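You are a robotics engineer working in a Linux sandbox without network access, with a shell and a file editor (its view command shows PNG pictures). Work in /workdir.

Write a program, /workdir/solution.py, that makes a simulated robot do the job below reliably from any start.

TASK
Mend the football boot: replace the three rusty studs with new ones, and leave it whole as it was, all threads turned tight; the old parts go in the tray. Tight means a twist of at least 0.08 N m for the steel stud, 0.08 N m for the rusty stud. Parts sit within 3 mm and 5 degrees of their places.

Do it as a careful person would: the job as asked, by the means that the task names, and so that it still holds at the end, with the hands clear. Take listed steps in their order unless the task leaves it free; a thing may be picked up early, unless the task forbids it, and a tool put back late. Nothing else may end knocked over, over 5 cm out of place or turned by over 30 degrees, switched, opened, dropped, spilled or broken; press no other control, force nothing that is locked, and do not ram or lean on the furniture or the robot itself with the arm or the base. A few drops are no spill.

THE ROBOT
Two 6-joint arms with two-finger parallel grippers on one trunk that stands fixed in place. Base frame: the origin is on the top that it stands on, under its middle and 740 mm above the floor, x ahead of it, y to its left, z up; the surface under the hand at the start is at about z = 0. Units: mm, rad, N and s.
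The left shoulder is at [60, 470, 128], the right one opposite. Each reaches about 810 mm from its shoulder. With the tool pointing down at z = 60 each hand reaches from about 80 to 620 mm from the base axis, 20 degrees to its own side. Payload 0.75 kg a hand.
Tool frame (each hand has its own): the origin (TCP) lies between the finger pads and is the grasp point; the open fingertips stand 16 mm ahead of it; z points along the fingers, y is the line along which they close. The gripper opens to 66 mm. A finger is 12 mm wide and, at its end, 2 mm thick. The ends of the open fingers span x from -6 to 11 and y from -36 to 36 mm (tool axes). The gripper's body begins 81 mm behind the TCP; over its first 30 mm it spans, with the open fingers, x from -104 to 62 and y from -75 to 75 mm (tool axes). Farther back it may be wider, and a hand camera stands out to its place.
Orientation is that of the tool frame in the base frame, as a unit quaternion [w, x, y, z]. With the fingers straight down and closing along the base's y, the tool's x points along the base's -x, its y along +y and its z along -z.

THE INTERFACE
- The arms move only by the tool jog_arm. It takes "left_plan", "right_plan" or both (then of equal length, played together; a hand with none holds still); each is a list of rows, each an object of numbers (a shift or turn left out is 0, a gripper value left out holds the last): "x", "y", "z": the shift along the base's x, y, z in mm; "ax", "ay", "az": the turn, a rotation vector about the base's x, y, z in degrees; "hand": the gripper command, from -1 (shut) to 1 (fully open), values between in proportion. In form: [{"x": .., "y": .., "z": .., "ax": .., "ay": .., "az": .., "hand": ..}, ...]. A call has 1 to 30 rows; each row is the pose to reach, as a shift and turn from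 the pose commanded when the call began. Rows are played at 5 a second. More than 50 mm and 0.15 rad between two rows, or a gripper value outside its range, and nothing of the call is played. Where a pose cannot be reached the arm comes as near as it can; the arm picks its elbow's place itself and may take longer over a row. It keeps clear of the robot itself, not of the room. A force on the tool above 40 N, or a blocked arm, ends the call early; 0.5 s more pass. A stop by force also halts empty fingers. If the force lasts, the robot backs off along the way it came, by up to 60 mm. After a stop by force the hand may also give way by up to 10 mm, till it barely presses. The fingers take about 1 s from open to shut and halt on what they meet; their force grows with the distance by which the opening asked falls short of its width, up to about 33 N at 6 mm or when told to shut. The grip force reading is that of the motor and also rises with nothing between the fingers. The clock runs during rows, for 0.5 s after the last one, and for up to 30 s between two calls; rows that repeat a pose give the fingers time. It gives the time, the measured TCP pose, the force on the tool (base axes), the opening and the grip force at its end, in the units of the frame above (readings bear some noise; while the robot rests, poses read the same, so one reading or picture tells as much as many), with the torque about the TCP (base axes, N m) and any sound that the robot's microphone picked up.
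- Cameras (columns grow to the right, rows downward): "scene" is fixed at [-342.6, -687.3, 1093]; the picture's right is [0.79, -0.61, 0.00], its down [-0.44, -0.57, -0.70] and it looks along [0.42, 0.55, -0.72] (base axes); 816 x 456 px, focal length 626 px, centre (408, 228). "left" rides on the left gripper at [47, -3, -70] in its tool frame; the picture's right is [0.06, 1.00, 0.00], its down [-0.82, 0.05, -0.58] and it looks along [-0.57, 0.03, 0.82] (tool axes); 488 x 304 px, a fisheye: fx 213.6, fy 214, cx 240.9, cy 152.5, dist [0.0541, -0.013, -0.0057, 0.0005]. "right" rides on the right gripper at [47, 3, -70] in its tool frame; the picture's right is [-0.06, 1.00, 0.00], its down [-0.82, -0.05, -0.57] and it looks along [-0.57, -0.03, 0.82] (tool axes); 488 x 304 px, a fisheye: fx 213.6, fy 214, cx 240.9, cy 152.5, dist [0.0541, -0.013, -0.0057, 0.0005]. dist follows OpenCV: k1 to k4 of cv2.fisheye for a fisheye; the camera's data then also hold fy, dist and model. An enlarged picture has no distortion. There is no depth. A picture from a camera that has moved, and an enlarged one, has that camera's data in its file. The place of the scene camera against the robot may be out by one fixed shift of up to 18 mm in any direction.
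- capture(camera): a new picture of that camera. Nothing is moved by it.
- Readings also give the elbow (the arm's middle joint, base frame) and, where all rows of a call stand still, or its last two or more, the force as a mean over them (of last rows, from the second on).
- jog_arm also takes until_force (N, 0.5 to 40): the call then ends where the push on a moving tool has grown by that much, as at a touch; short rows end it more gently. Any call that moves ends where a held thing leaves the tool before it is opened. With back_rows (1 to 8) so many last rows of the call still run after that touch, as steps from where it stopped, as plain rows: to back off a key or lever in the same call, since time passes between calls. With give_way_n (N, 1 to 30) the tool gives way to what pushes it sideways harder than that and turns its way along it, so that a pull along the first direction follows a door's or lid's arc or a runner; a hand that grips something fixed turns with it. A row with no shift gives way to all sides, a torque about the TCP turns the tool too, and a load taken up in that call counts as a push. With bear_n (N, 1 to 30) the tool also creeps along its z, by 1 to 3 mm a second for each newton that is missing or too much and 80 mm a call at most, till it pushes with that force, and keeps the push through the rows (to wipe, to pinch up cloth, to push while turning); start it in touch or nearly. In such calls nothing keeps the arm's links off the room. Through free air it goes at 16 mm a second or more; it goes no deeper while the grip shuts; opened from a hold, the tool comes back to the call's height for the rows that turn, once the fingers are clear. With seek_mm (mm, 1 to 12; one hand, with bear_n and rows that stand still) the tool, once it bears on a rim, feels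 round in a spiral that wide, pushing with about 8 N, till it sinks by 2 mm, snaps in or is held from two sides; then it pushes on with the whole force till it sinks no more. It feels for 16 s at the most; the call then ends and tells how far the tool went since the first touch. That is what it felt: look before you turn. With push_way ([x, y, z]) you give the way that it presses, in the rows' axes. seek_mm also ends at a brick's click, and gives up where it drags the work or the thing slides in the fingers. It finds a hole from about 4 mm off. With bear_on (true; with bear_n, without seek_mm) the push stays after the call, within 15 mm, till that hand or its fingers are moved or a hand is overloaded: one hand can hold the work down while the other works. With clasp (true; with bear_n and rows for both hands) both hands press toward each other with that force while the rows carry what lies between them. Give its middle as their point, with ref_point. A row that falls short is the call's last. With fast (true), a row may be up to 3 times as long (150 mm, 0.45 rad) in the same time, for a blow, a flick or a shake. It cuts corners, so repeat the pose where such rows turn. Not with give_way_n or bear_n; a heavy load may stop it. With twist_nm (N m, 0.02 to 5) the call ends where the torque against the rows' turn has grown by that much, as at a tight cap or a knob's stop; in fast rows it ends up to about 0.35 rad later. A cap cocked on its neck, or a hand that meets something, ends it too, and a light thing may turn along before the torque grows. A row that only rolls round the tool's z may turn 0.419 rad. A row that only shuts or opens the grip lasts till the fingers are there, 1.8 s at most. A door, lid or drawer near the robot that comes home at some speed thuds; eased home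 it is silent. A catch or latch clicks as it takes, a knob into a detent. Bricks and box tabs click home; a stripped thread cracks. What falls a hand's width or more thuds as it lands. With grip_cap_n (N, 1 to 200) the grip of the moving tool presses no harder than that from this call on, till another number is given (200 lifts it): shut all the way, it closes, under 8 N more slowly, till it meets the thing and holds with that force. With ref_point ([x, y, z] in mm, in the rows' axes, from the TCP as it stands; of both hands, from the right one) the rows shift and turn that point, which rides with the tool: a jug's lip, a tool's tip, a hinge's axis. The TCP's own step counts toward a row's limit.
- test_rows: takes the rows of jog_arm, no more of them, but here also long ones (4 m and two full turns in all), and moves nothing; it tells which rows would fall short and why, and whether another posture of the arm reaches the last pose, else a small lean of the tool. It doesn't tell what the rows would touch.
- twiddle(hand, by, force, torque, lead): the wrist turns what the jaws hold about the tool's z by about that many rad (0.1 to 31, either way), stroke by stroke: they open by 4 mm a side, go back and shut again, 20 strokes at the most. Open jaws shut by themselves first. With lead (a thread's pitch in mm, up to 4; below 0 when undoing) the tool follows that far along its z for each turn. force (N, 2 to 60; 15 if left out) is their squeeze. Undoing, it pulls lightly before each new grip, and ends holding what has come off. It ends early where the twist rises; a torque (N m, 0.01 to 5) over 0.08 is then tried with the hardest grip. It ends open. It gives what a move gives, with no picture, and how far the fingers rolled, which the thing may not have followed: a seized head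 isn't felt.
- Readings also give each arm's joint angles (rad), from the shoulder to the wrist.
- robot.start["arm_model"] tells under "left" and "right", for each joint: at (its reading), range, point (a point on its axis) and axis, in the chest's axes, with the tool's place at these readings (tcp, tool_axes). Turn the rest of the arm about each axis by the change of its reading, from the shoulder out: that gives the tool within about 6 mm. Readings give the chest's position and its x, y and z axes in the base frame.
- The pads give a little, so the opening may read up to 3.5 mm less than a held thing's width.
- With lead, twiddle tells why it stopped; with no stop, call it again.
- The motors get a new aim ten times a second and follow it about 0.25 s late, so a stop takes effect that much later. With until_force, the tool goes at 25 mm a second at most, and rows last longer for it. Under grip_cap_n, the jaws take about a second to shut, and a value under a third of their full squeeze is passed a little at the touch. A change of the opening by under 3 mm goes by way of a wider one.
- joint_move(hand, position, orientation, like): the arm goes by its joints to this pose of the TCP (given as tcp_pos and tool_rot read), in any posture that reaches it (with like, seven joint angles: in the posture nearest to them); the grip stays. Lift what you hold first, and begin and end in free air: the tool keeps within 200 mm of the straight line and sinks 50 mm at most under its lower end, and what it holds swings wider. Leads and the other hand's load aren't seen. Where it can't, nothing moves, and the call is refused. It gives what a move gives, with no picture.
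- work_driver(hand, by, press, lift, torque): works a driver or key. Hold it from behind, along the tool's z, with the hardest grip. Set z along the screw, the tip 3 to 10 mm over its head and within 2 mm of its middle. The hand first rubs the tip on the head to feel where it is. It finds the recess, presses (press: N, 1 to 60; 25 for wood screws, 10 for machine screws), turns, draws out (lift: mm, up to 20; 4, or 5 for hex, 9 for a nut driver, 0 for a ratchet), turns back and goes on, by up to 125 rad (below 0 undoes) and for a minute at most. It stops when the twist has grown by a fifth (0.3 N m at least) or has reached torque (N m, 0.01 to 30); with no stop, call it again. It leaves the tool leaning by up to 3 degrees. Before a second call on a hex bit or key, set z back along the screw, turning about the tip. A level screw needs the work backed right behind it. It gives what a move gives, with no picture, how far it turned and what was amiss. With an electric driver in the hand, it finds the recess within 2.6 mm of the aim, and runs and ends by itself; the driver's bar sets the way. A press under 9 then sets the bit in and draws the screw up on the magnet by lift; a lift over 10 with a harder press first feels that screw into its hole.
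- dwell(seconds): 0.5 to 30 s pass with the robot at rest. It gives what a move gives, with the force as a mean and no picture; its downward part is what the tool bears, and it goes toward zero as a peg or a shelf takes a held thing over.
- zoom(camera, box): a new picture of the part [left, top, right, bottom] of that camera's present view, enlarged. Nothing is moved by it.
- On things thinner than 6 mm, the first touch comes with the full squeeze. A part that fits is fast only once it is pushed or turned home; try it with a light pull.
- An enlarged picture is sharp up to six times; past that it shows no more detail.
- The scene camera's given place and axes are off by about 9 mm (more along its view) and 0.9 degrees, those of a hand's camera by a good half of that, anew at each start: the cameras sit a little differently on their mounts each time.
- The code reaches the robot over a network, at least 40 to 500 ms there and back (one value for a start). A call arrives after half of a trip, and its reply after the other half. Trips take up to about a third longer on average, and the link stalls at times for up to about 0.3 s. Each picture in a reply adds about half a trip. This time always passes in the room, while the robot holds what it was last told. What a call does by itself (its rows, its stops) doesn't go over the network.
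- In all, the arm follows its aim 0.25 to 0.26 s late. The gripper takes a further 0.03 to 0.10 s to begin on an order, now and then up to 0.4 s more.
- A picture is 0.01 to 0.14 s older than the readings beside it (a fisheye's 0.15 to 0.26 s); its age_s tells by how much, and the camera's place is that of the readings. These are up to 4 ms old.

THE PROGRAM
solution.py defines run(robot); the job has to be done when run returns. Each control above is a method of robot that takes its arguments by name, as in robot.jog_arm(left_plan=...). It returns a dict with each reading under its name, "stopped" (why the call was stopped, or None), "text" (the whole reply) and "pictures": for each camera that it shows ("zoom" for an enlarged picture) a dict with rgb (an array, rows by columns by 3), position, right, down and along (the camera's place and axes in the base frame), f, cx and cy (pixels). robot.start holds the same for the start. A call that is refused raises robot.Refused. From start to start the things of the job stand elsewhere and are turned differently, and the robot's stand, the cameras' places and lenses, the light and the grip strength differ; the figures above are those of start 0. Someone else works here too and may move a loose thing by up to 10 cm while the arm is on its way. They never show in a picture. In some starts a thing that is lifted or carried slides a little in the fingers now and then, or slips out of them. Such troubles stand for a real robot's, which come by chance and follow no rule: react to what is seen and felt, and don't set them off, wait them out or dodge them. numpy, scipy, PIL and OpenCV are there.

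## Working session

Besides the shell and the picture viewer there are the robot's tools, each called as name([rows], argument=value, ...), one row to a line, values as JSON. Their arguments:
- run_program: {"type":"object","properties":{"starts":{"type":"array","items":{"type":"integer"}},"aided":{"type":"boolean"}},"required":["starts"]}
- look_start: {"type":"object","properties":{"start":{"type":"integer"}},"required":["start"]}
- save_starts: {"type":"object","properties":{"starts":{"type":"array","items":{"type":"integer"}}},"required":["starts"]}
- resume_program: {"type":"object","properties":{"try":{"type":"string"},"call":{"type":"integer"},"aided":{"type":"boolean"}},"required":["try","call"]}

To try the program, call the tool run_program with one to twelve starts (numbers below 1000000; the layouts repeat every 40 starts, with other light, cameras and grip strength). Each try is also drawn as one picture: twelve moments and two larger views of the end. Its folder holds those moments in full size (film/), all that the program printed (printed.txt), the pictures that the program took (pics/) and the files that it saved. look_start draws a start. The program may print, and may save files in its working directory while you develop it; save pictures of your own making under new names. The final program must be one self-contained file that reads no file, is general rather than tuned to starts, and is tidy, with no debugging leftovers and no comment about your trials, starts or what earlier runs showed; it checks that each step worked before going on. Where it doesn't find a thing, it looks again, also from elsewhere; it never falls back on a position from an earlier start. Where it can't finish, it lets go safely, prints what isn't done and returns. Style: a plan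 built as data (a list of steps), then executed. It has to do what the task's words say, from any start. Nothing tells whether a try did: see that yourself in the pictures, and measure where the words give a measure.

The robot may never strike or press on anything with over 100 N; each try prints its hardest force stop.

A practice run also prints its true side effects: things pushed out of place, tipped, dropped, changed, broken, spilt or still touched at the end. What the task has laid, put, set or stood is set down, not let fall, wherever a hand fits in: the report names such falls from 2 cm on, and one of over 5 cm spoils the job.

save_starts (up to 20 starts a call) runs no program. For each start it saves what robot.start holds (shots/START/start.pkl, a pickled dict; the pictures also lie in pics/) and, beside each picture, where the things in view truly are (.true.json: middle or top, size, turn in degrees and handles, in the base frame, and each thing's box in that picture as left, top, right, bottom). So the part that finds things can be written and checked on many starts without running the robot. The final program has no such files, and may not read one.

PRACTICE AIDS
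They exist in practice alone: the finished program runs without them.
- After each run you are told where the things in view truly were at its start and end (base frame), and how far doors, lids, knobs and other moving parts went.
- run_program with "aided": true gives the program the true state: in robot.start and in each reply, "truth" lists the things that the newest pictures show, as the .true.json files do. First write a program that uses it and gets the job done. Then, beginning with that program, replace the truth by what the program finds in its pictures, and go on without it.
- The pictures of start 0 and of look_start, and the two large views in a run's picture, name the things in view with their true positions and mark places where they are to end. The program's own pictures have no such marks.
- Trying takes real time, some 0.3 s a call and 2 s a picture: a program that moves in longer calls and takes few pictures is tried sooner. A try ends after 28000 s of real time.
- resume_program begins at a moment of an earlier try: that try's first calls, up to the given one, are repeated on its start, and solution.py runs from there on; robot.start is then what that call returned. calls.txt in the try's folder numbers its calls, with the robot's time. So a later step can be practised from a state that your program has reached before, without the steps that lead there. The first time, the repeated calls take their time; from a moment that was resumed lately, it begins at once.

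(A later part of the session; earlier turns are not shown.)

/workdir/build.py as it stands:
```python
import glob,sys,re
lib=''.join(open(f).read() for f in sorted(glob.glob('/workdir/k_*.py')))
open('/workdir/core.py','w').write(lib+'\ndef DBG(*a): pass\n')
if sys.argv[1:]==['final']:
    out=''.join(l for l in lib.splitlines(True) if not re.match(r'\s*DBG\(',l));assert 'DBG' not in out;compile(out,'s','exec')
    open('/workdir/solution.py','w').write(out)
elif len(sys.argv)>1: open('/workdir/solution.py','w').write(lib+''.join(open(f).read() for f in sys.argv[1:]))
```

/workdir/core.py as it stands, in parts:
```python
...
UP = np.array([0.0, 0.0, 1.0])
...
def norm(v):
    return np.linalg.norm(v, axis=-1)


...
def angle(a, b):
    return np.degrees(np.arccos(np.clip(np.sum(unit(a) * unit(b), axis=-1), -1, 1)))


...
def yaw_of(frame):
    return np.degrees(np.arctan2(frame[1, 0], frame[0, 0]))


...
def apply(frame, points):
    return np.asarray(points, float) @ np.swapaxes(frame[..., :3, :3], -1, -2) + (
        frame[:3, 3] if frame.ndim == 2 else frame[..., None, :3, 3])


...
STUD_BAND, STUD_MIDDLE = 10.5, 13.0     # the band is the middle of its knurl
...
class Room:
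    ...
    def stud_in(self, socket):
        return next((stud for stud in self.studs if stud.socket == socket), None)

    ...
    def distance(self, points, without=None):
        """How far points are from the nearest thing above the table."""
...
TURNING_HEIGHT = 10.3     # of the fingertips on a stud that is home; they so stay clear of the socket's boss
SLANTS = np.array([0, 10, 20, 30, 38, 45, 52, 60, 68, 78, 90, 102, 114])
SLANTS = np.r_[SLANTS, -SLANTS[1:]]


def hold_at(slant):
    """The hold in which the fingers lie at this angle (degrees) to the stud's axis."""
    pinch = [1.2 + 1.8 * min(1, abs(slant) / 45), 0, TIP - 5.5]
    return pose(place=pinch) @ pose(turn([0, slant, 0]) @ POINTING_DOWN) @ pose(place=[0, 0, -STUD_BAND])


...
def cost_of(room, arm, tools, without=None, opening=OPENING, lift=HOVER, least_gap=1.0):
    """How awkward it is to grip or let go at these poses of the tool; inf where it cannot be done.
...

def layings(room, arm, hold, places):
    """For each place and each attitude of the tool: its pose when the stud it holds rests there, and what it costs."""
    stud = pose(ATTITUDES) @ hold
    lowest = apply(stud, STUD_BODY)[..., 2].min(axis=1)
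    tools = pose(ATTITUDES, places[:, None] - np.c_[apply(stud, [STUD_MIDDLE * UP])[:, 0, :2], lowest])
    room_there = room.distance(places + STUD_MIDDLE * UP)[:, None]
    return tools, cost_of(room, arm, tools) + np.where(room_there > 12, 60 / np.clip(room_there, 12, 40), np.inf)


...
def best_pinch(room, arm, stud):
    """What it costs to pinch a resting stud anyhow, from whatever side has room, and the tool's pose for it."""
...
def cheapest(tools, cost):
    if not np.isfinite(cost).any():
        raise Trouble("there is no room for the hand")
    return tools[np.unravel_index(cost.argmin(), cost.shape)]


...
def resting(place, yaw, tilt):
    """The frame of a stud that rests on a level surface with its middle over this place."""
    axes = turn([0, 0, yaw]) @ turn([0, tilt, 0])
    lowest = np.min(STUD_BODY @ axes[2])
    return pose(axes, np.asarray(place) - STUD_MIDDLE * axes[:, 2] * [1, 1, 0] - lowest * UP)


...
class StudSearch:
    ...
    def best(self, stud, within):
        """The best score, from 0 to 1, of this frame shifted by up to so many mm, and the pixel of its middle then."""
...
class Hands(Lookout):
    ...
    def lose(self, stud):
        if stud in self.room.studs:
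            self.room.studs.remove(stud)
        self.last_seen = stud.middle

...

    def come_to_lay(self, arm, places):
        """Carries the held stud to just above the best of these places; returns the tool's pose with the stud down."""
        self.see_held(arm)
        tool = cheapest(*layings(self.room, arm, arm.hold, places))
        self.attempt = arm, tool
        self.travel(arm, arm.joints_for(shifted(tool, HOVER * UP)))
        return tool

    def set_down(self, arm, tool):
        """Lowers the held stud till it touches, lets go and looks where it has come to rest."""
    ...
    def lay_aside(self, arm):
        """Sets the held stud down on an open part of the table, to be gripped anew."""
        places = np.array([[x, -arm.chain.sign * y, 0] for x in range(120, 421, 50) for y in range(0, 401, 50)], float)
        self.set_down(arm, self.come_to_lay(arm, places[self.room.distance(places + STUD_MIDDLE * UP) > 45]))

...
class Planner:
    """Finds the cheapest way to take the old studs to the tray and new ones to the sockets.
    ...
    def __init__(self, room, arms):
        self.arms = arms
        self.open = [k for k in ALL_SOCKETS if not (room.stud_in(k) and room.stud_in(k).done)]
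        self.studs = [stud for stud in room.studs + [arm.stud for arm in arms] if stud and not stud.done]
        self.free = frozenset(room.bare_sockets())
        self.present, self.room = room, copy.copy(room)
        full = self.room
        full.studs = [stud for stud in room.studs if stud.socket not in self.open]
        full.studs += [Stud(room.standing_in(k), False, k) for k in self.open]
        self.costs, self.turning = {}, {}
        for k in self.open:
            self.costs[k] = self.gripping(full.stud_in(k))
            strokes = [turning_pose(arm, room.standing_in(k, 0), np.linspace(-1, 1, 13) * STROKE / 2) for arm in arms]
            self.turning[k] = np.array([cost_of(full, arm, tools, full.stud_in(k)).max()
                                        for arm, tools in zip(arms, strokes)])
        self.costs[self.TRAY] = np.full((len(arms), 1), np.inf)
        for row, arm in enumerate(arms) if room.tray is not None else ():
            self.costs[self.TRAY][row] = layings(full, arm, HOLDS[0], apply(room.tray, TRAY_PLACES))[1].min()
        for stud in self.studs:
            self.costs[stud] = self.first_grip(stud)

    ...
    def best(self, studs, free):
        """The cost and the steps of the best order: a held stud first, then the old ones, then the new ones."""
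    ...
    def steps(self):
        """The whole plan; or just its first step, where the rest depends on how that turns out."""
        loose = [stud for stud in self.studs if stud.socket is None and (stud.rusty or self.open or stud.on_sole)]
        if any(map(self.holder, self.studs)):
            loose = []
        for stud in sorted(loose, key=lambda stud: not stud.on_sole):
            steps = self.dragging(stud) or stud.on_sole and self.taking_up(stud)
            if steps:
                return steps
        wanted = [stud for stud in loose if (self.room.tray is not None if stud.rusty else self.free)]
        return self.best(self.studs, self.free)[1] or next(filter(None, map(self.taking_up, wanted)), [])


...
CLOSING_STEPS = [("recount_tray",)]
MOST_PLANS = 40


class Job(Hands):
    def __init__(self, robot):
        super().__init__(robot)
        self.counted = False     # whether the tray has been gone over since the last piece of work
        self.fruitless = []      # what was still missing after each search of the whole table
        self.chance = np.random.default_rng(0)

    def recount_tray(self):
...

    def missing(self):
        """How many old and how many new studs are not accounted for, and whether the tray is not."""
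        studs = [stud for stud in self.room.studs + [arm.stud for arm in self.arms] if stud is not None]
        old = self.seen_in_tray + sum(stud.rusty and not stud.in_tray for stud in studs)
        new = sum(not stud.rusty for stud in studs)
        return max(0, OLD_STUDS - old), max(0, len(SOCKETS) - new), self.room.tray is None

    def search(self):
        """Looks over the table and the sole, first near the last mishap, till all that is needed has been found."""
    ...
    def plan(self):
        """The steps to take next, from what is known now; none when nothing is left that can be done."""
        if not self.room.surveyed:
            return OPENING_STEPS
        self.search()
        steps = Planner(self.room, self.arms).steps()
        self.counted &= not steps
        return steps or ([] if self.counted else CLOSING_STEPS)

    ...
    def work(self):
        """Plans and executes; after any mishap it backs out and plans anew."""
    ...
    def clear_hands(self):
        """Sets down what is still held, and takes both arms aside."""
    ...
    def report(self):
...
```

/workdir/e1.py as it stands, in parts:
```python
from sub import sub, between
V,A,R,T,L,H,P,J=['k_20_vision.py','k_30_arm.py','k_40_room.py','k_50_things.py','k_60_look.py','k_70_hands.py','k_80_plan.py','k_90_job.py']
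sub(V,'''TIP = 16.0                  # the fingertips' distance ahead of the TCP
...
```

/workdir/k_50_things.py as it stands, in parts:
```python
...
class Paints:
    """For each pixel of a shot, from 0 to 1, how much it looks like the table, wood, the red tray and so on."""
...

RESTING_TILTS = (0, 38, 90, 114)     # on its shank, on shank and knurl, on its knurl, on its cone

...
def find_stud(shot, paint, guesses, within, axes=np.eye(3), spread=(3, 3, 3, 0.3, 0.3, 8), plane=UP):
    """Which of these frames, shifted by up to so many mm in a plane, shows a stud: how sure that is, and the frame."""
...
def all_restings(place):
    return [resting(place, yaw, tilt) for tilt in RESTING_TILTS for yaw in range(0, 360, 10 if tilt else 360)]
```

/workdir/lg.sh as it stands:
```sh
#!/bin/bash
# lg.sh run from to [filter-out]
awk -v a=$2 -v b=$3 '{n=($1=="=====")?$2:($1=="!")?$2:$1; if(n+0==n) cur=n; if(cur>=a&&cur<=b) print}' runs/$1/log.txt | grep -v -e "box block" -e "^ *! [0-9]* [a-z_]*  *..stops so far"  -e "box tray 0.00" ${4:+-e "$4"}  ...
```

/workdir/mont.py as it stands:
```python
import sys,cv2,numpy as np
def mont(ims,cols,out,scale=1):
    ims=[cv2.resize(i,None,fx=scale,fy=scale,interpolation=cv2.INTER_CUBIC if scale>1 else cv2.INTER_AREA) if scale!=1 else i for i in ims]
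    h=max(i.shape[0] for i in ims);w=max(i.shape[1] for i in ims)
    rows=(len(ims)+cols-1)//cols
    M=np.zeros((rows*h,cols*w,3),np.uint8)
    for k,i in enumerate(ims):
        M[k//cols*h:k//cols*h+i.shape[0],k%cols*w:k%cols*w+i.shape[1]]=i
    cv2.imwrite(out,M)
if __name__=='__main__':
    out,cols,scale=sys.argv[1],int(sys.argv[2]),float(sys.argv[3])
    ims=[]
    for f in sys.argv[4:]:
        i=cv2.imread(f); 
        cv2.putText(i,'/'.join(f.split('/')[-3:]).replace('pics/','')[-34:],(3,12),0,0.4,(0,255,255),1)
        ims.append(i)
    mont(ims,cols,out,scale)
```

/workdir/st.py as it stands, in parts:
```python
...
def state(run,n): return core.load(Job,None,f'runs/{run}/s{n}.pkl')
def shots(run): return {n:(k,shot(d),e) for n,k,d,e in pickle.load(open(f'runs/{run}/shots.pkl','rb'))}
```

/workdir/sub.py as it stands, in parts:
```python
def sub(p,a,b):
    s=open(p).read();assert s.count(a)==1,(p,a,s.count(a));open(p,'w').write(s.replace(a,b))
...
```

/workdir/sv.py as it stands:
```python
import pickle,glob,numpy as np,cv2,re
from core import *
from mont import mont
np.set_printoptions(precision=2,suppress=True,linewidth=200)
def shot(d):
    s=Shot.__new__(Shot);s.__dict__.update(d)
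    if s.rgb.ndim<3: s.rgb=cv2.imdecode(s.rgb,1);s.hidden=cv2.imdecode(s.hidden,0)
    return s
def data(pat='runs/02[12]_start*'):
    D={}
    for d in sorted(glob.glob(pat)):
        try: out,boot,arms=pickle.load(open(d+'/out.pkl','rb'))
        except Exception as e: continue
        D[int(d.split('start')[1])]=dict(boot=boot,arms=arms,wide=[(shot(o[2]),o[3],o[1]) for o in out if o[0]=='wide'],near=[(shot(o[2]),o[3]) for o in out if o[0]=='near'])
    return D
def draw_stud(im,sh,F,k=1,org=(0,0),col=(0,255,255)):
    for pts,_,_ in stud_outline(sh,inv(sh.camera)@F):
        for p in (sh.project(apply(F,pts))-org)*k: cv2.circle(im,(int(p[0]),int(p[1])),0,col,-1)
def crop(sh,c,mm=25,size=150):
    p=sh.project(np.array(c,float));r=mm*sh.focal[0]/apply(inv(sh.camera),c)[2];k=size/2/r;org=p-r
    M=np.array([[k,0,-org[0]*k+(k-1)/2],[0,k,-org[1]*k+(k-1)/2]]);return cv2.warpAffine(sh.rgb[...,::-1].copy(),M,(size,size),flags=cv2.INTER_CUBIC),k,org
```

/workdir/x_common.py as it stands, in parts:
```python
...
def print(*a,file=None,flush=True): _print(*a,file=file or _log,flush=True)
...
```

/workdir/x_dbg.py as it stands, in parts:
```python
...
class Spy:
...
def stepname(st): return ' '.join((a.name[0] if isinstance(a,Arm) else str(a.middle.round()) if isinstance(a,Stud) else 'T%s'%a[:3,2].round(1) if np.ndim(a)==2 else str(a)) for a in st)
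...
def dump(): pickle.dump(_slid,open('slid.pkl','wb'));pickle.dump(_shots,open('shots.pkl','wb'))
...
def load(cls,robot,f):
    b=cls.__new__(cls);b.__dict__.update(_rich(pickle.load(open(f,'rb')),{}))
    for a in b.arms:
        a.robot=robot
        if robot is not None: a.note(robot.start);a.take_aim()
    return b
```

```bash
cd /workdir && grep -e ===== -e TROUBLE -e ' plan ' runs/041_start82/log.txt | cut -c1-200; W=200 ./lg.sh 041_start82 470 520; ls runs/041_start82/*.pkl; cat st.py
```

```text
0 t0 r plan ready; find_boot; learn_arms; survey
===== 0 t0 r step ready
===== 13 t17 r step find_boot
===== 16 t22 r step learn_arms
===== 43 t73 r step survey
71 t116 r plan unscrew l 5; lay_in_tray l; unscrew l 2; lay_in_tray l; unscrew r 1; put_in r 2; pick l [267. -77. 164.] 0; lay_in_tray l; pick r [ 183. -382.   13.] -10; put_in r 2; screw_in l 2; pick
===== 71 t116 r step unscrew l 5
===== 112 t207 r step lay_in_tray l
===== 132 t236 r step unscrew l 2
===== 182 t322 r step lay_in_tray l
===== 202 t347 r step unscrew r 1
===== 245 t430 r step put_in r 2
===== 262 t450 r step pick l [213. -22. 169.] 0
===== 276 t472 r step lay_in_tray l
===== 299 t497 r step pick r [ 183. -382.   13.] -10
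305 t509 r TROUBLE a stud is not where it was
311 t516 r plan pick l [132. -77.  12.] 0; put_in l 5; screw_in l 5; pick r [ 123. -161.   13.] 0; put_in r 1; screw_in r 1
===== 311 t516 r step pick l [132. -77.  12.] 0
===== 326 t557 r step put_in l 5
===== 343 t575 r step screw_in l 5
===== 406 t675 r step pick r [ 123. -161.   13.] 0
===== 421 t699 r step put_in r 1
===== 442 t724 r step screw_in r 1
505 t826 r plan recount_tray
===== 505 t826 r step recount_tray
514 t853 r plan 
===== 514 t853 r step back_out
===== 515 t873 r step park r
===== 516 t874 r step park l
493 t811 r at rolled [-1.1 1.7 -0.8] w 17.5 F [0.1 0.3 0.2] Mz 0.02 [('s', [267, -80, 164], 131, 0)]
499 t821 r at rolled [-1.7 1.1 -0.3] w 17.5 F [0.6 1.8 0.3] Mz -0.20 [('s', [267, -80, 164], 111, 0)]
504 t826 r fix #77 0.80 [ 0.1 0.4 -0.1 -0.2 -0. 0.2]
505 t826 r stud #78 0.82 [267.2 -77.5 164.8] tilt 0.2 [('s', [267, -80, 164], 111, 0)]
505 t826 r height [0.1 0.1 0.7]
505 t826 r plan recount_tray
===== 505 t826 r step recount_tray
511 t853 l wide #79
511 t853 l box tray 0.79 [245.3 289.1 2. ]
512 t853 l stud #80 0.90 [255.4 336.4 13. ] tilt 90.0 [('r', [257, 333, 14], -10, 90)]
513 t853 l stud #81 0.86 [251.2 299.7 13.7] tilt 37.9 [('r', [253, 296, 15], 70, 37)]
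514 t853 l stud #82 0.87 [238.2 273.4 12.6] tilt 113.9 [('r', [240, 270, 14], 58, 114)]
514 t853 r plan 
===== 514 t853 r step back_out
===== 515 t873 r step park r
===== 516 t874 r step park l
runs/041_start82/s112.pkl
runs/041_start82/s132.pkl
runs/041_start82/s182.pkl
runs/041_start82/s202.pkl
runs/041_start82/s245.pkl
runs/041_start82/s262.pkl
runs/041_start82/s276.pkl
runs/041_start82/s299.pkl
runs/041_start82/s311.pkl
runs/041_start82/s326.pkl
runs/041_start82/s343.pkl
runs/041_start82/s406.pkl
runs/041_start82/s421.pkl
runs/041_start82/s442.pkl
runs/041_start82/s505.pkl
runs/041_start82/s71.pkl
runs/041_start82/shots.pkl
runs/041_start82/slid.pkl
from sv import *
import core
exec(open('x_dbg.py').read().replace("_log=open('log.txt','w')","_log=None"),core.__dict__)
def state(run,n): return core.load(Job,None,f'runs/{run}/s{n}.pkl')
def shots(run): return {n:(k,shot(d),e) for n,k,d,e in pickle.load(open(f'runs/{run}/shots.pkl','rb'))}
```

View /workdir/runs/041_start82/film.png

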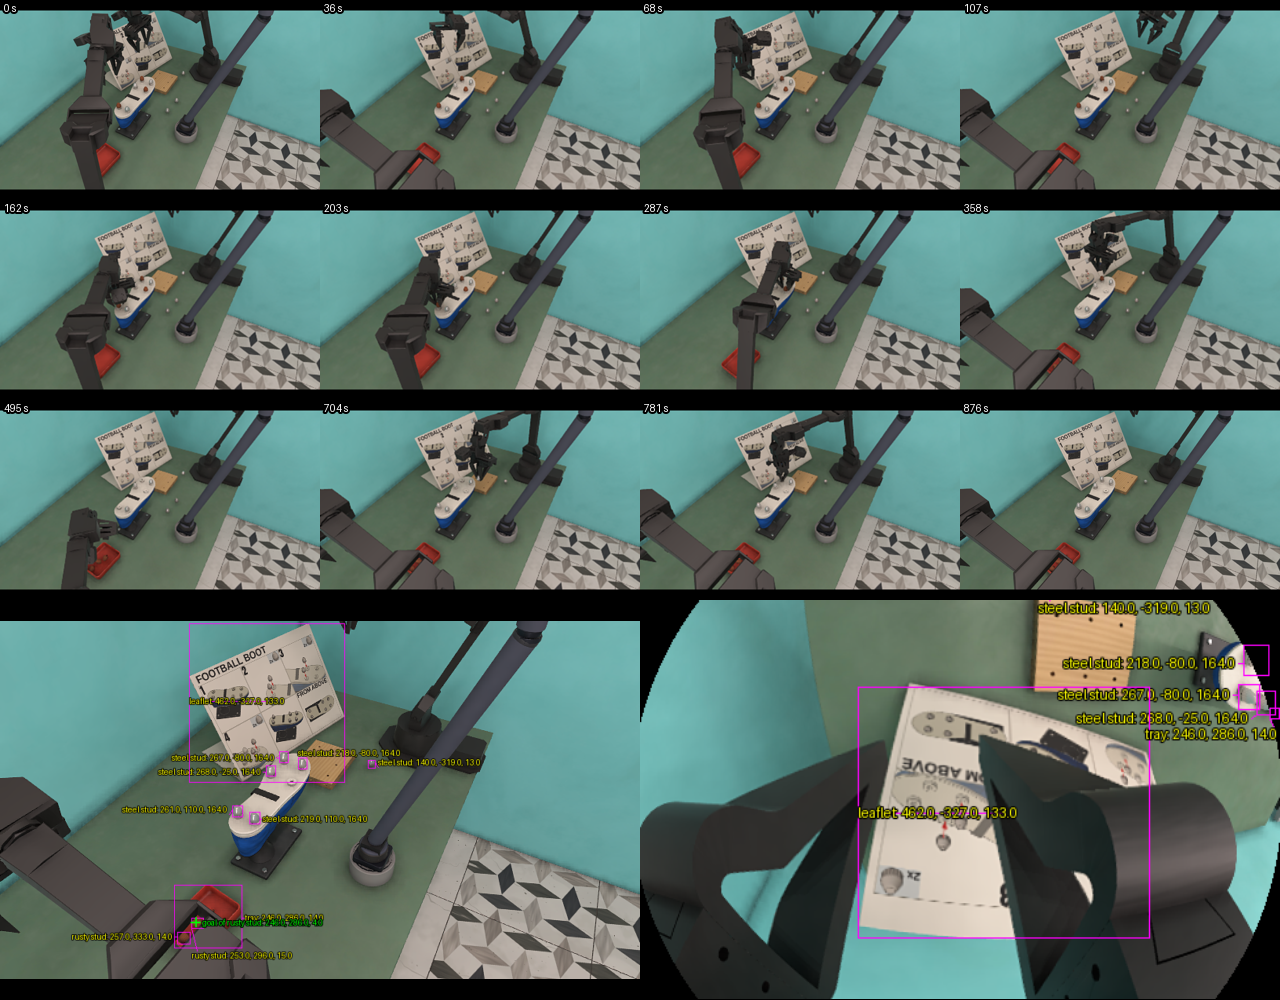

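```bash
cd /workdir && W=200 ./lg.sh 041_start82 299 311; cat > t22.py <<'EOF'
from st import *
b=state('041_start82',505)
for s in b.room.studs: print(s.rusty,s.socket,s.middle,angle(s.frame[:3,2],UP),s.in_tray)
print(b.room.block[:3,3],yaw_of(b.room.block),b.room.leaflet[:3,3])
p=Planner(b.room,b.arms)
st=p.studs[0]
print(p.costs[st]);print(p.costs[2]);print(p.turning)
print(p.steps())
for a in b.arms: print(best_pinch(p.room,a,st)[0])
EOF
python3 t22.py
```

```text
299 t497 l stud #54 0.90 [255.6 335.6 13.3] tilt 89.9 [('r', [257, 333, 14], -10, 90)]
===== 299 t497 r step pick r [ 183. -382. 13.] -10
304 t509 r stud #55 0.11 [ 177.3 -373.8 13.6] tilt 0.0 []
305 t509 r stud #56 0.17 [ 179.8 -371. 10.6] tilt 90.0 []
305 t509 r TROUBLE a stud is not where it was
310 t516 r wide #57
311 t516 r stud #58 0.73 [ 138.4 -319.2 8.3] tilt 38.0 [('s', [140, -319, 13], 17, 180)]
311 t516 r plan pick l [132. -77. 12.] 0; put_in l 5; screw_in l 5; pick r [ 123. -161. 13.] 0; put_in r 1; screw_in r 1
===== 311 t516 r step pick l [132. -77. 12.] 0
False 0 [218.1 -77.4 164. ] 0.0 False
False 3 [268.2 -22.4 164. ] 0.0 False
False 4 [219.1 112.6 164. ] 0.0 False
True None [238.7 272.5  13.1] 113.91793098583936 True
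True None [251.6 299.   14.3] 37.92924749117517 True
True None [255.6 335.6  13.3] 89.88446603467365 True
False None [ 138.4 -319.2    8.3] 37.99226968214602 False
False 5 [261.3 112.6 164. ] 0.0 False
False 1 [267.2 -77.4 164. ] 0.0 False
[ 259.3 -256.6    0. ] -0.1509990132605708 [ 365.7 -295.2    0. ]
[[inf inf inf inf inf inf inf inf inf inf inf inf inf inf inf inf inf inf inf inf inf inf inf inf inf inf]
 [inf inf inf inf inf inf inf inf inf inf inf inf inf inf inf inf inf inf inf inf inf inf inf inf inf inf]]
[[ 1.6  1.8  2.2  3.   3.9  5.   6.4  8.2 10.4 13.6 28.1  inf  inf  1.8  2.   2.2  2.3  2.5  2.6  2.7  2.9  4.2  inf  inf  inf  1.6]
 [ 1.6  1.8  2.2  3.1  4.2  5.3  6.8  8.7 11.  14.4  inf  inf  inf  1.8  2.   2.2  2.3  2.5  2.6  2.7  2.9  4.5  inf  inf  inf  1.6]]
{2: array([1.8, 1.8])}
[]
2.66814349848432
inf
```

```bash
cd /workdir && grep -ho "('[sr]', \[[-0-9, ]*\], [-0-9]*, 1[3-9][0-9])" runs/0[2-4]*/log.txt | sort | uniq -c | head -20; grep -l "('[sr]', \[[-0-9, ]*\], [-0-9]*, 1[3-9][0-9])" runs/*/log.txt; grep " stud #" runs/041_start82/log.txt | head -5; python3 - <<'EOF'
import json,glob,collections
c=collections.Counter()
for f in sorted(glob.glob('/workdir/shots/*/pics/*scene.true.json')+glob.glob('/workdir/shots/*/*scene.true.json')):
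    d=json.load(open(f)); d=d if isinstance(d,list) else d.get('things',d)
    for t in d:
        if t['name']=='steel stud' and t['centre'][2]<100: c[(t['tilt'],t['centre'][2])]+=1
print(c)
EOF
ls shots | wc -l; ls runs/041_start82/d/*05[78]*
```

```text
47 t78 l stud #10 0.94 [132.3 -76.9  12.4] tilt 0.0 [('s', [132.0, -79.0, 13.0], 132.0, 0)]
56 t96 r stud #13 0.85 [ 123.3 -161.4   12.6] tilt 0.0 [('s', [122.0, -163.0, 13.0], -22.0, 0)]
57 t96 r stud #14 0.56 [282.6 219.9  15.4] tilt 38.0 []
61 t102 r stud #16 0.43 [ 430.9 -103.2    9.7] tilt 90.0 []
65 t107 r stud #18 0.85 [ 183.  -381.7   13.2] tilt 0.0 [('s', [183.0, -385.0, 13.0], 41.0, 0)]
Counter({(0, 13.0): 105, (114, 10.0): 7, (90, 9.0): 4, (90, 10.0): 1})
40
runs/041_start82/d/057_wide.jpg
runs/041_start82/d/058_stud.jpg
```

```bash
cd /workdir && grep -oE "\('[sr]', \[[-0-9., ]*\], [-0-9.]*, 1[3-9][0-9]\)" runs/*/log.txt | sort | uniq -c | head -20; echo; echo "moved studs:"; grep -A8 -h "TROUBLE a stud is not" runs/0[34]*/log.txt | grep " stud #" | grep "('s'" | cut -c1-150; python3 mont.py m.png 2 1.0 runs/041_start82/d/057_wide.jpg runs/041_start82/d/058_stud.jpg
```

```text
      1 runs/041_start82/log.txt:('s', [140.0, -319.0, 13.0], 17.0, 180)

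moved studs:
346 t632 r stud #77 0.91 [ 178.3 -196.6    9.5] tilt 114.0 [('s', [183.0, -196.0, 10.0], 78.0, 114)]
351 t651 r stud #78 0.95 [ 220.3 -223.    14.3] tilt 0.0 [('s', [224.0, -223.0, 13.0], 12.0, 0)]
353 t653 r stud #79 0.96 [ 220.2 -223.1   14.2] tilt 0.0 [('s', [224.0, -223.0, 13.0], 12.0, 0)]
363 t606 r stud #65 0.94 [350.7 -52.5  14.4] tilt 0.0 [('s', [352.0, -57.0, 13.0], -29.0, 0)]
369 t626 l stud #66 0.91 [183.3 -37.1  11.9] tilt 0.1 [('s', [184.0, -43.0, 13.0], 94.0, 0)]
371 t627 l stud #67 0.93 [181.4 -39.1  12.5] tilt 0.2 [('s', [184.0, -43.0, 13.0], 94.0, 0)]
128 t222 r stud #29 0.91 [ 201.7 -165.9   12.5] tilt 0.1 [('s', [201.0, -165.0, 13.0], -178.0, 0)]
130 t223 r stud #30 0.93 [ 202.2 -165.8   12.7] tilt 0.1 [('s', [201.0, -165.0, 13.0], -178.0, 0)]
332 t555 l stud #64 0.86 [230.6 -39.8  12. ] tilt 113.9 [('s', [237.0, -38.0, 10.0], -104.0, 114)]
338 t582 r stud #65 0.97 [230.4 -37.9   9.9] tilt 113.8 [('s', [237.0, -38.0, 10.0], -104.0, 114)]
340 t584 r stud #66 0.93 [231.1 -38.8  10.5] tilt 113.6 [('s', [237.0, -38.0, 10.0], -104.0, 114)]
461 t773 r stud #74 0.93 [301.7 -69.2  14.4] tilt 0.1 [('s', [302.0, -70.0, 13.0], -135.0, 0)]
465 t787 r stud #75 0.94 [300.2 -67.8  12.2] tilt 0.1 [('s', [302.0, -70.0, 13.0], -135.0, 0)]
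467 t789 r stud #76 0.94 [300.  -68.7  12. ] tilt 0.1 [('s', [302.0, -70.0, 13.0], -135.0, 0)]
289 t556 r stud #54 0.95 [ 81.6 -35.   10.5] tilt 89.9 [('s', [85.0, -36.0, 10.0], 91.0, 90)]
502 t764 r stud #81 0.86 [115.2 -71.6  10.9] tilt 90.0 [('s', [111.0, -71.0, 10.0], 25.0, 90)]
508 t800 r stud #82 0.86 [113.9 -71.6   9.8] tilt 89.9 [('s', [111.0, -71.0, 10.0], 25.0, 90)]
511 t802 r stud #83 0.87 [113.8 -71.7   9.6] tilt 89.9 [('s', [111.0, -71.0, 10.0], 25.0, 90)]
311 t516 r stud #58 0.73 [ 138.4 -319.2    8.3] tilt 38.0 [('s', [140.0, -319.0, 13.0], 17.0, 180)]
317 t548 l stud #59 0.98 [131.8 -76.8  14.2] tilt 0.1 [('s', [132.0, -79.0, 13.0], 132.0, 0)]
320 t551 l stud #60 0.97 [131.6 -76.8  14.2] tilt 0.1 [('s', [132.0, -79.0, 13.0], 132.0, 0)]
478 t912 r stud #72 0.94 [ 155.6 -328.    10. ] tilt 90.0 [('s', [164.0, -326.0, 10.0], -159.0, 90)]
483 t926 r stud #73 0.95 [ 156.8 -327.8   10.1] tilt 89.9 [('s', [164.0, -326.0, 10.0], -159.0, 90)]
486 t930 r stud #74 0.96 [ 156.8 -327.7   10.2] tilt 89.8 [('s', [164.0, -326.0, 10.0], -159.0, 90)]
```

View /workdir/m.png

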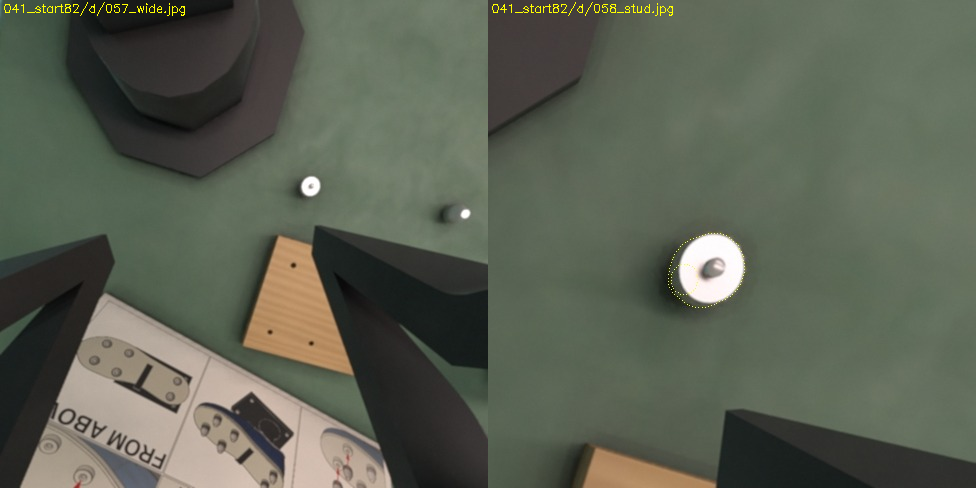

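```bash
cd /workdir && cat sv.py && cat > e2.py <<'EOF'
from sub import sub, between
V,A,R,T,L,H,P,J=['k_20_vision.py','k_30_arm.py','k_40_room.py','k_50_things.py','k_60_look.py','k_70_hands.py','k_80_plan.py','k_90_job.py']
sub(T,"RESTING_TILTS = (0, 38, 90, 114)     # on its shank, on shank and knurl, on its knurl, on its cone","RESTING_TILTS = (0, 38, 90, 114, 180)     # on its shank, on shank and knurl, on its knurl, on its cone, on its tip")
sub(T,"range(0, 360, 10 if tilt else 360)]","range(0, 360, 10 if tilt % 180 else 360)]")
EOF
python3 e2.py; python3 build.py; cat > t23.py <<'EOF'
from st import *
import glob,multiprocessing as mp,collections
def one(run):
    out=[];tint=None
    try: S=shots(run)
    except Exception as e: return out
    for n,(k,sh,e) in S.items():
        if k=='wide': tint=Paints(sh,tint).table_tint
        if k!='stud' or tint is None: continue
        m=apply(e['frame'],[0,0,13])
        if m[2]>100: continue
        t=[t for t in e['truth'] if 'stud' in t['name'] and norm(np.array(t['centre'])-m)<14]
        if not t: continue
        t=min(t,key=lambda t:norm(np.array(t['centre'])-m));rusty=t['name'][0]=='r'
        if t['tilt']%180>3 and n%4: continue
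        p=Paints(sh,tint,1.5);paint=p.rust if rusty else p.grey
        place=np.r_[m[:2],4*rusty];far=norm(sh.camera[:3,3]-m)
        G=all_restings(place)
        a=find_stud(sh,paint,G,8,plane=UP if far>200 else None);b=find_stud(sh,paint,G[-1:],8,plane=UP if far>200 else None)
        out.append((run,n,rusty,t['tilt'],round(angle(a[1][:3,2],UP)),round(a[0],2),round(b[0],2),round(far),round(angle(sh.camera[:3,3]-m,UP))))
    return out
if __name__=='__main__':
    runs=[r.split('/')[1] for r in sorted(glob.glob('runs/04[01]*/shots.pkl'))]
    R=sum(mp.Pool(int(sys.argv[1])).map(one,runs),[])
    print(collections.Counter((r[2],r[3],r[4]) for r in R))
    for r in R:
        if abs(r[3]-r[4])>12 or r[3]==180 or r[5]-r[6]<0.05: print(r)
EOF
nproc; time OMP_NUM_THREADS=1 python3 t23.py $(nproc)
```

```text
import pickle,glob,numpy as np,cv2,re
from core import *
from mont import mont
np.set_printoptions(precision=2,suppress=True,linewidth=200)
def shot(d):
    s=Shot.__new__(Shot);s.__dict__.update(d)
    if s.rgb.ndim<3: s.rgb=cv2.imdecode(s.rgb,1);s.hidden=cv2.imdecode(s.hidden,0)
    return s
def data(pat='runs/02[12]_start*'):
    D={}
    for d in sorted(glob.glob(pat)):
        try: out,boot,arms=pickle.load(open(d+'/out.pkl','rb'))
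        except Exception as e: continue
        D[int(d.split('start')[1])]=dict(boot=boot,arms=arms,wide=[(shot(o[2]),o[3],o[1]) for o in out if o[0]=='wide'],near=[(shot(o[2]),o[3]) for o in out if o[0]=='near'])
    return D
def draw_stud(im,sh,F,k=1,org=(0,0),col=(0,255,255)):
    for pts,_,_ in stud_outline(sh,inv(sh.camera)@F):
        for p in (sh.project(apply(F,pts))-org)*k: cv2.circle(im,(int(p[0]),int(p[1])),0,col,-1)
def crop(sh,c,mm=25,size=150):
    p=sh.project(np.array(c,float));r=mm*sh.focal[0]/apply(inv(sh.camera),c)[2];k=size/2/r;org=p-r
    M=np.array([[k,0,-org[0]*k+(k-1)/2],[0,k,-org[1]*k+(k-1)/2]]);return cv2.warpAffine(sh.rgb[...,::-1].copy(),M,(size,size),flags=cv2.INTER_CUBIC),k,org
2Traceback (most recent call last):
  File "/workdir/t23.py", line 24, in <module>
    R=sum(mp.Pool(int(sys.argv[1])).map(one,runs),[])
                      ^^^
NameError: name 'sys' is not defined. Did you forget to import 'sys'?

real	0m0.402s
user	0m0.343s
sys	0m0.035s
```

```bash
cd /workdir && sed -i 's/^import glob,/import sys,glob,/' t23.py && time OMP_NUM_THREADS=1 OPENBLAS_NUM_THREADS=1 python3 t23.py 2
```

```text
Counter({(False, 0, 0): 157, (True, 0, 0): 112, (True, 90, 90): 23, (True, 114, 114): 9, (False, 90, 90): 7, (False, 114, 114): 5, (False, 0, 38): 2, (False, 90, 38): 1, (False, 114, 38): 1, (False, 180, 180): 1})
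('040_start60', 104, False, 90, 38, np.float64(0.65), np.float64(0.61), 125, 38)
('040_start61', 22, False, 0, 38, np.float64(0.67), np.float64(0.49), 418, 18)
('040_start63', 72, False, 114, 38, np.float64(0.73), np.float64(0.67), 126, 56)
('041_start82', 58, False, 180, 180, np.float64(0.89), np.float64(0.9), 331, 13)
('041_start87', 20, False, 0, 38, np.float64(0.51), np.float64(0.4), 385, 14)
real	2m3.680s
user	3m53.953s
sys	0m1.732s
```

```bash
cd /workdir && cat > e3.py <<'EOF'
from sub import sub, between
V,A,R,T,L,H,P,J=['k_20_vision.py','k_30_arm.py','k_40_room.py','k_50_things.py','k_60_look.py','k_70_hands.py','k_80_plan.py','k_90_job.py']
sub(R,'''SLANTS = np.array([0, 10, 20, 30, 38, 45, 52, 60, 68, 78, 90, 102, 114])
SLANTS = np.r_[SLANTS, -SLANTS[1:]]
''','''SLANTS = np.array([0, 10, 20, 30, 38, 45, 52, 60, 68, 78, 90, 102, 114, 135, 155, 175])
SLANTS = np.r_[SLANTS, -SLANTS[1:]]
''')
sub(R,'''def layings(room, arm, hold, places):
    """For each place and each attitude of the tool: its pose when the stud it holds rests there, and what it costs."""
''','''def layings(room, arm, hold, places, most_tilt=180.0):
    """For each place and each attitude of the tool: its pose when the stud it holds rests there, and what it costs."""
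''')
sub(R,'''    return tools, cost_of(room, arm, tools) + np.where(room_there > 12, 60 / np.clip(room_there, 12, 40), np.inf)
''','''    cost = cost_of(room, arm, tools) + 20 * (angle(stud[:, :3, 2], UP) > most_tilt)
    return tools, cost + np.where(room_there > 12, 60 / np.clip(room_there, 12, 40), np.inf)
''')
sub(H,'''    def come_to_lay(self, arm, places):''','''    def come_to_lay(self, arm, places, most_tilt=180.0):''')
sub(H,'''layings(self.room, arm, arm.hold, places))''','''layings(self.room, arm, arm.hold, places, most_tilt))''')
sub(H,'''        """Sets the held stud down on an open part of the table, to be gripped anew."""''','''        """Sets the held stud down on an open part of the table, and not upside down, to be gripped anew."""''')
sub(H,'''        self.set_down(arm, self.come_to_lay(arm, places[self.room.distance(places + STUD_MIDDLE * UP) > 45]))''',
'''        self.set_down(arm, self.come_to_lay(arm, places[self.room.distance(places + STUD_MIDDLE * UP) > 45], 135))''')
sub(J,'''        self.fruitless = []      # what was still missing after each search of the whole table
''','''        self.fruitless = []      # what was still missing after each search of the whole table
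        self.second_looks = 0
''')
sub(J,'''    def missing(self):''','''    def look_anew(self, stud):
        """Forgets a loose stud that no hand seems to get at, and looks for it from another place."""
        self.second_looks += 1
        self.lose(stud)
        self.last_seen = self.last_seen + np.r_[self.chance.uniform(-80, 80, 2), 0]
        self.search()

    def missing(self):''')
sub(J,'''        steps = Planner(self.room, self.arms).steps()
        self.counted &= not steps
''','''        planner = Planner(self.room, self.arms)
        steps = planner.steps()
        if not steps and self.second_looks < MOST_SECOND_LOOKS:
            steps = [("look_anew", stud) for stud in planner.wanted]
        self.counted &= not steps
''')
sub(J,"MOST_PLANS = 40\n","MOST_PLANS, MOST_SECOND_LOOKS = 40, 4\n")
sub(P,'''        loose = [stud for stud in self.studs if stud.socket is None and (stud.rusty or self.open or stud.on_sole)]
        if any(map(self.holder, self.studs)):
            loose = []
        for stud in sorted(loose, key=lambda stud: not stud.on_sole):
''','''        for stud in sorted(self.loose, key=lambda stud: not stud.on_sole):
''')
sub(P,'''        wanted = [stud for stud in loose if (self.room.tray is not None if stud.rusty else self.free)]
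        return self.best(self.studs, self.free)[1] or next(filter(None, map(self.taking_up, wanted)), [])
''','''        return self.best(self.studs, self.free)[1] or next(filter(None, map(self.taking_up, self.wanted)), [])
''')
sub(P,'''        self.present, self.room = room, copy.copy(room)
''','''        self.loose = [stud for stud in self.studs if stud.socket is None and (stud.rusty or self.open or stud.on_sole)]
        if any(map(self.holder, self.studs)):
            self.loose = []
        self.wanted = [stud for stud in self.loose if (room.tray is not None if stud.rusty else self.free)]
        self.present, self.room = room, copy.copy(room)
''')
EOF
python3 e3.py && python3 build.py && cat > t22.py <<'EOF'
from st import *
from core import stepname
b=state('041_start82',505)
st=[s for s in b.room.studs if s.socket is None and not s.rusty][0]
st.frame=resting([140,-319,0],0,180)
p=Planner(b.room,b.arms)
print(p.costs[st].round(1))
steps=p.steps();print([stepname(x) for x in steps])
_,arm,stud,slant=steps[0]
arm.stud,arm.hold=st,hold_at(slant);b.room.studs.remove(st)
print([stepname(x) for x in Planner(b.room,b.arms).steps()])
places = np.array([[x, -arm.chain.sign * y, 0] for x in range(120, 421, 50) for y in range(0, 401, 50)], float)
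T=cheapest(*layings(b.room,arm,arm.hold,places[b.room.distance(places + STUD_MIDDLE * UP) > 45],135));print(T,angle((T@arm.hold)[:3,2],UP))
EOF
python3 t22.py; cat x_6.py x_9.py | head -60; sed -n 300,312p runs/041_start82/calls.txt | cut -c1-150
```

```text
[[inf inf inf inf inf inf inf inf inf inf inf inf inf 2.1 1.7 1.3 inf inf inf inf inf inf inf inf inf inf inf inf 4.8 2.1 1.3 inf]
 [inf inf inf inf inf inf inf inf inf inf inf inf inf inf inf inf inf inf inf inf inf inf inf inf inf inf inf inf inf inf inf inf]]
['pick r [ 140. -319.   13.] 175']
['lay_aside r']
[[  -0.7    0.     0.7  112.8]
 [   0.     1.     0.  -150. ]
 [  -0.7    0.    -0.7   22.8]
 [   0.     0.     0.     1. ]] 130.0
def run(robot):
    robot=Spy(robot)
    try:
        b=load(Job,robot,'/workdir/runs/026_start0/s236.pkl');room=b.room;arm=b.arms[0];socket=5
        tool = cheapest(*reaches(room, arm, room.standing_in(socket), arm.hold[None]))
        b.travel(arm, arm.joints_for(shifted(tool, HOVER * UP)))
        for off in [(0,0),(1.5,0),(0,2.5),(3.5,0),(0,-4),(-5,0),(4,4),(0,7),(0,0)]:
            P('OFFSET',off)
            for height in (12,4):
                b.see_held(arm);boot=b.socket_fix(arm,socket)
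                tool = lined_up(arm.tool, arm.hold, shifted(room.standing_in(socket, THREAD_LENGTH + height, boot),[*off,0]))
                arm.slide(tool, 10)
            arm.settle(tool, 0.8, point=arm.hold[:3, 3])
            arm.slide(shifted(tool, -7 * UP), 3)
            DBG('at', arm, 'pressed', shifted(tool, -4 * UP))
            P('yield',b.yields(arm))
            arm.take_aim()
            DBG('at', arm, 'relaxed', shifted(tool, -4 * UP))
            arm.slide(shifted(arm.tool, 12 * UP), 4)
    except Exception: P(traceback.format_exc())
    dump()
def run(robot):
    robot=Spy(robot);out=[]
    try:
        b=Job(robot);b.execute(OPENING_STEPS);room=b.room;rng=np.random.default_rng(int(room.boot[0,3]*1000))
        def truth(): return [t for t in robot.capture(camera='scene')['truth'] if 'stud' in t['name']]
        def drop(arm,place,h):
            stud=arm.stud;tool=cheapest(*reaches(room,arm,shifted(place,25*UP),arm.hold[None]))
            b.travel(arm,arm.joints_for(shifted(tool,20*UP)))
            b.see_held(arm);boot=b.fix(arm)[1]
            if boot is not None: place=boot@inv(room.boot)@place
            tool=lined_up(arm.tool,arm.hold,shifted(place,h*UP));arm.slide(tool,10)
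            arm.grip(26);arm.grip(26);arm.stud=arm.hold=None;arm.slide(shifted(arm.tool,40*UP),10);b.park(arm)
            P('DROP',stud.rusty,place[:3,3],h,[(t['name'][0],t['centre'],t['tilt']) for t in truth() if not(t['centre'][2]==164 and t['tilt']==0)])
        def views():
            mid=apply(room.boot,[0,0,SOLE_TOP])
            for arm,x,y in ((b.arms[0],-20,-70),(b.arms[0],60,20),(b.arms[1],-30,90)):
                if not b.look_from(arm,mid,np.r_[mid[:2]+[x,y],385]): continue
                arm.grip(FULL_OPENING);shot,boot=b.fix(arm)
                if shot is None: P('nofix');continue
                T=[t for t in robot.truth if 'stud' in t['name']]
                near=[]
                for p in [np.array(t['centre'],float)+off for t in T if t['centre'][2]>140 and not(t['centre'][2]==164 and t['tilt']==0)]+[apply(boot,seat(k)+[0,0,13]) for k in room.bare_sockets()]:
                    near.append((p,slim(arm.look_at(p+30*np.vstack([np.eye(3),-np.eye(3)]),0))))
                out.append(dict(shot=slim(shot),boot=boot,bare=room.bare_sockets(),truth=T,near=near,tint=arm.table_tint,off=off))
        h=max((t['centre'] for t in truth() if 'rusty' in t['name']),key=lambda c:c[1]);off=room.boot[:3,3]-[h[0]-21,h[1]-95,0];P('off',off)
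        pl=Planner(room,b.arms);k=2;arm=b.arms[int(pl.turning[k].argmin())]
        b.unscrew(arm,k);drop(arm,room.standing_in(k),rng.choice([5,14,30]))
        for stud in [s for s in room.studs if s.socket is None]:
            try:
                c=pl.gripping(stud)[:,:-1]+pl.costs[2][:,:-1];r,col=np.unravel_index(c.argmin(),c.shape)
                if c.min()>9: continue
                b.pick(b.arms[r],stud,SLANTS[col])
                xy=[(0,-68),(0,45),(0,-5),(0,-115),(-5,65)][rng.integers(5)]
                drop(b.arms[r],room.boot@pose(place=[*xy,150]),rng.choice([3,8,20,40]))
            except Trouble as t: P('TROUBLE',t);b.back_out()
        views()
    except Exception: P(traceback.format_exc());_print('CRASH')
    pickle.dump(out,open('out.pkl','wb'))
300 501.1 s jog_arm
301 505.3 s jog_arm
302 507.8 s jog_arm
303 508.9 s dwell
304 509.0 s zoom
305 509.3 s zoom
306 511.3 s joint_move
307 513.2 s jog_arm
308 514.5 s jog_arm
309 515.6 s dwell
310 515.7 s zoom
311 516.1 s zoom
312 538.1 s jog_arm
```

```bash
cd /workdir && cat > x_11.py <<'EOF'
def run(robot):
    robot=Spy(robot)
    try:
        b=load(Job,robot,'/workdir/runs/041_start82/s442.pkl');b.second_looks=0
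        b.room.stud_in(1).frame
        b.work();b.clear_hands();b.report()
    except Exception: P(traceback.format_exc());_print('CRASH')
    dump()
EOF
python3 build.py x_dbg.py x_11.py
```

```text
(no output)
```

resume_program(try="041_start82", call=442, aided=true)

```text
start 82: the program ran to its end; ended at 1231 s after 283 calls; force stops 0; side effects: none; picture: runs/042_start82/film.png
truly, at the start (base frame, mm): steel stud middle [219.0, 110.0, 164.0], turned -90.0 degrees; steel stud middle [183.0, -385.0, 13.0], turned 41.0 degrees; steel stud middle [122.0, -163.0, 13.0], turned -22.0 degrees; steel stud middle [268.0, -25.0, 164.0], turned -90.0 degrees; steel stud middle [218.0, -80.0, 164.0], turned -90.0 degrees; steel stud middle [132.0, -79.0, 13.0], turned 132.0 degrees; rusty stud middle [261.0, 110.0, 164.0], turned -90.0 degrees; rusty stud middle [213.0, -25.0, 164.0], turned -90.0 degrees; rusty stud middle [267.0, -80.0, 164.0], turned -90.0 degrees; scrap tray top [246.0, 287.0, 4.0], turned -97.0 degrees; tray middle [246.0, 287.0, 14.0], turned -97.0 degrees; leaflet middle [462.0, -327.0, 133.0], turned -106.0 degrees
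truly, at the end (base frame, mm): steel stud middle [219.0, 110.0, 164.0], turned -90.0 degrees; steel stud middle [267.0, -80.0, 164.0], turned 39.0 degrees; steel stud middle [213.0, -25.0, 164.0], turned -136.0 degrees; steel stud middle [268.0, -25.0, 164.0], turned -90.0 degrees; steel stud middle [218.0, -80.0, 164.0], turned -90.0 degrees; steel stud middle [261.0, 110.0, 164.0], turned -175.0 degrees; rusty stud middle [253.0, 295.0, 15.0], turned 78.0 degrees; rusty stud middle [252.0, 333.0, 16.0], turned -10.0 degrees; rusty stud middle [236.0, 272.0, 14.0], turned 109.0 degrees; scrap tray top [247.0, 285.0, 4.0], turned -97.0 degrees; leaflet middle [462.0, -327.0, 133.0], turned -106.0 degrees; tray middle [247.0, 285.0, 14.0], turned -97.0 degrees
Planning anew: the fingers missed the stud
Done: the new studs are tight, the old ones in the tray
```

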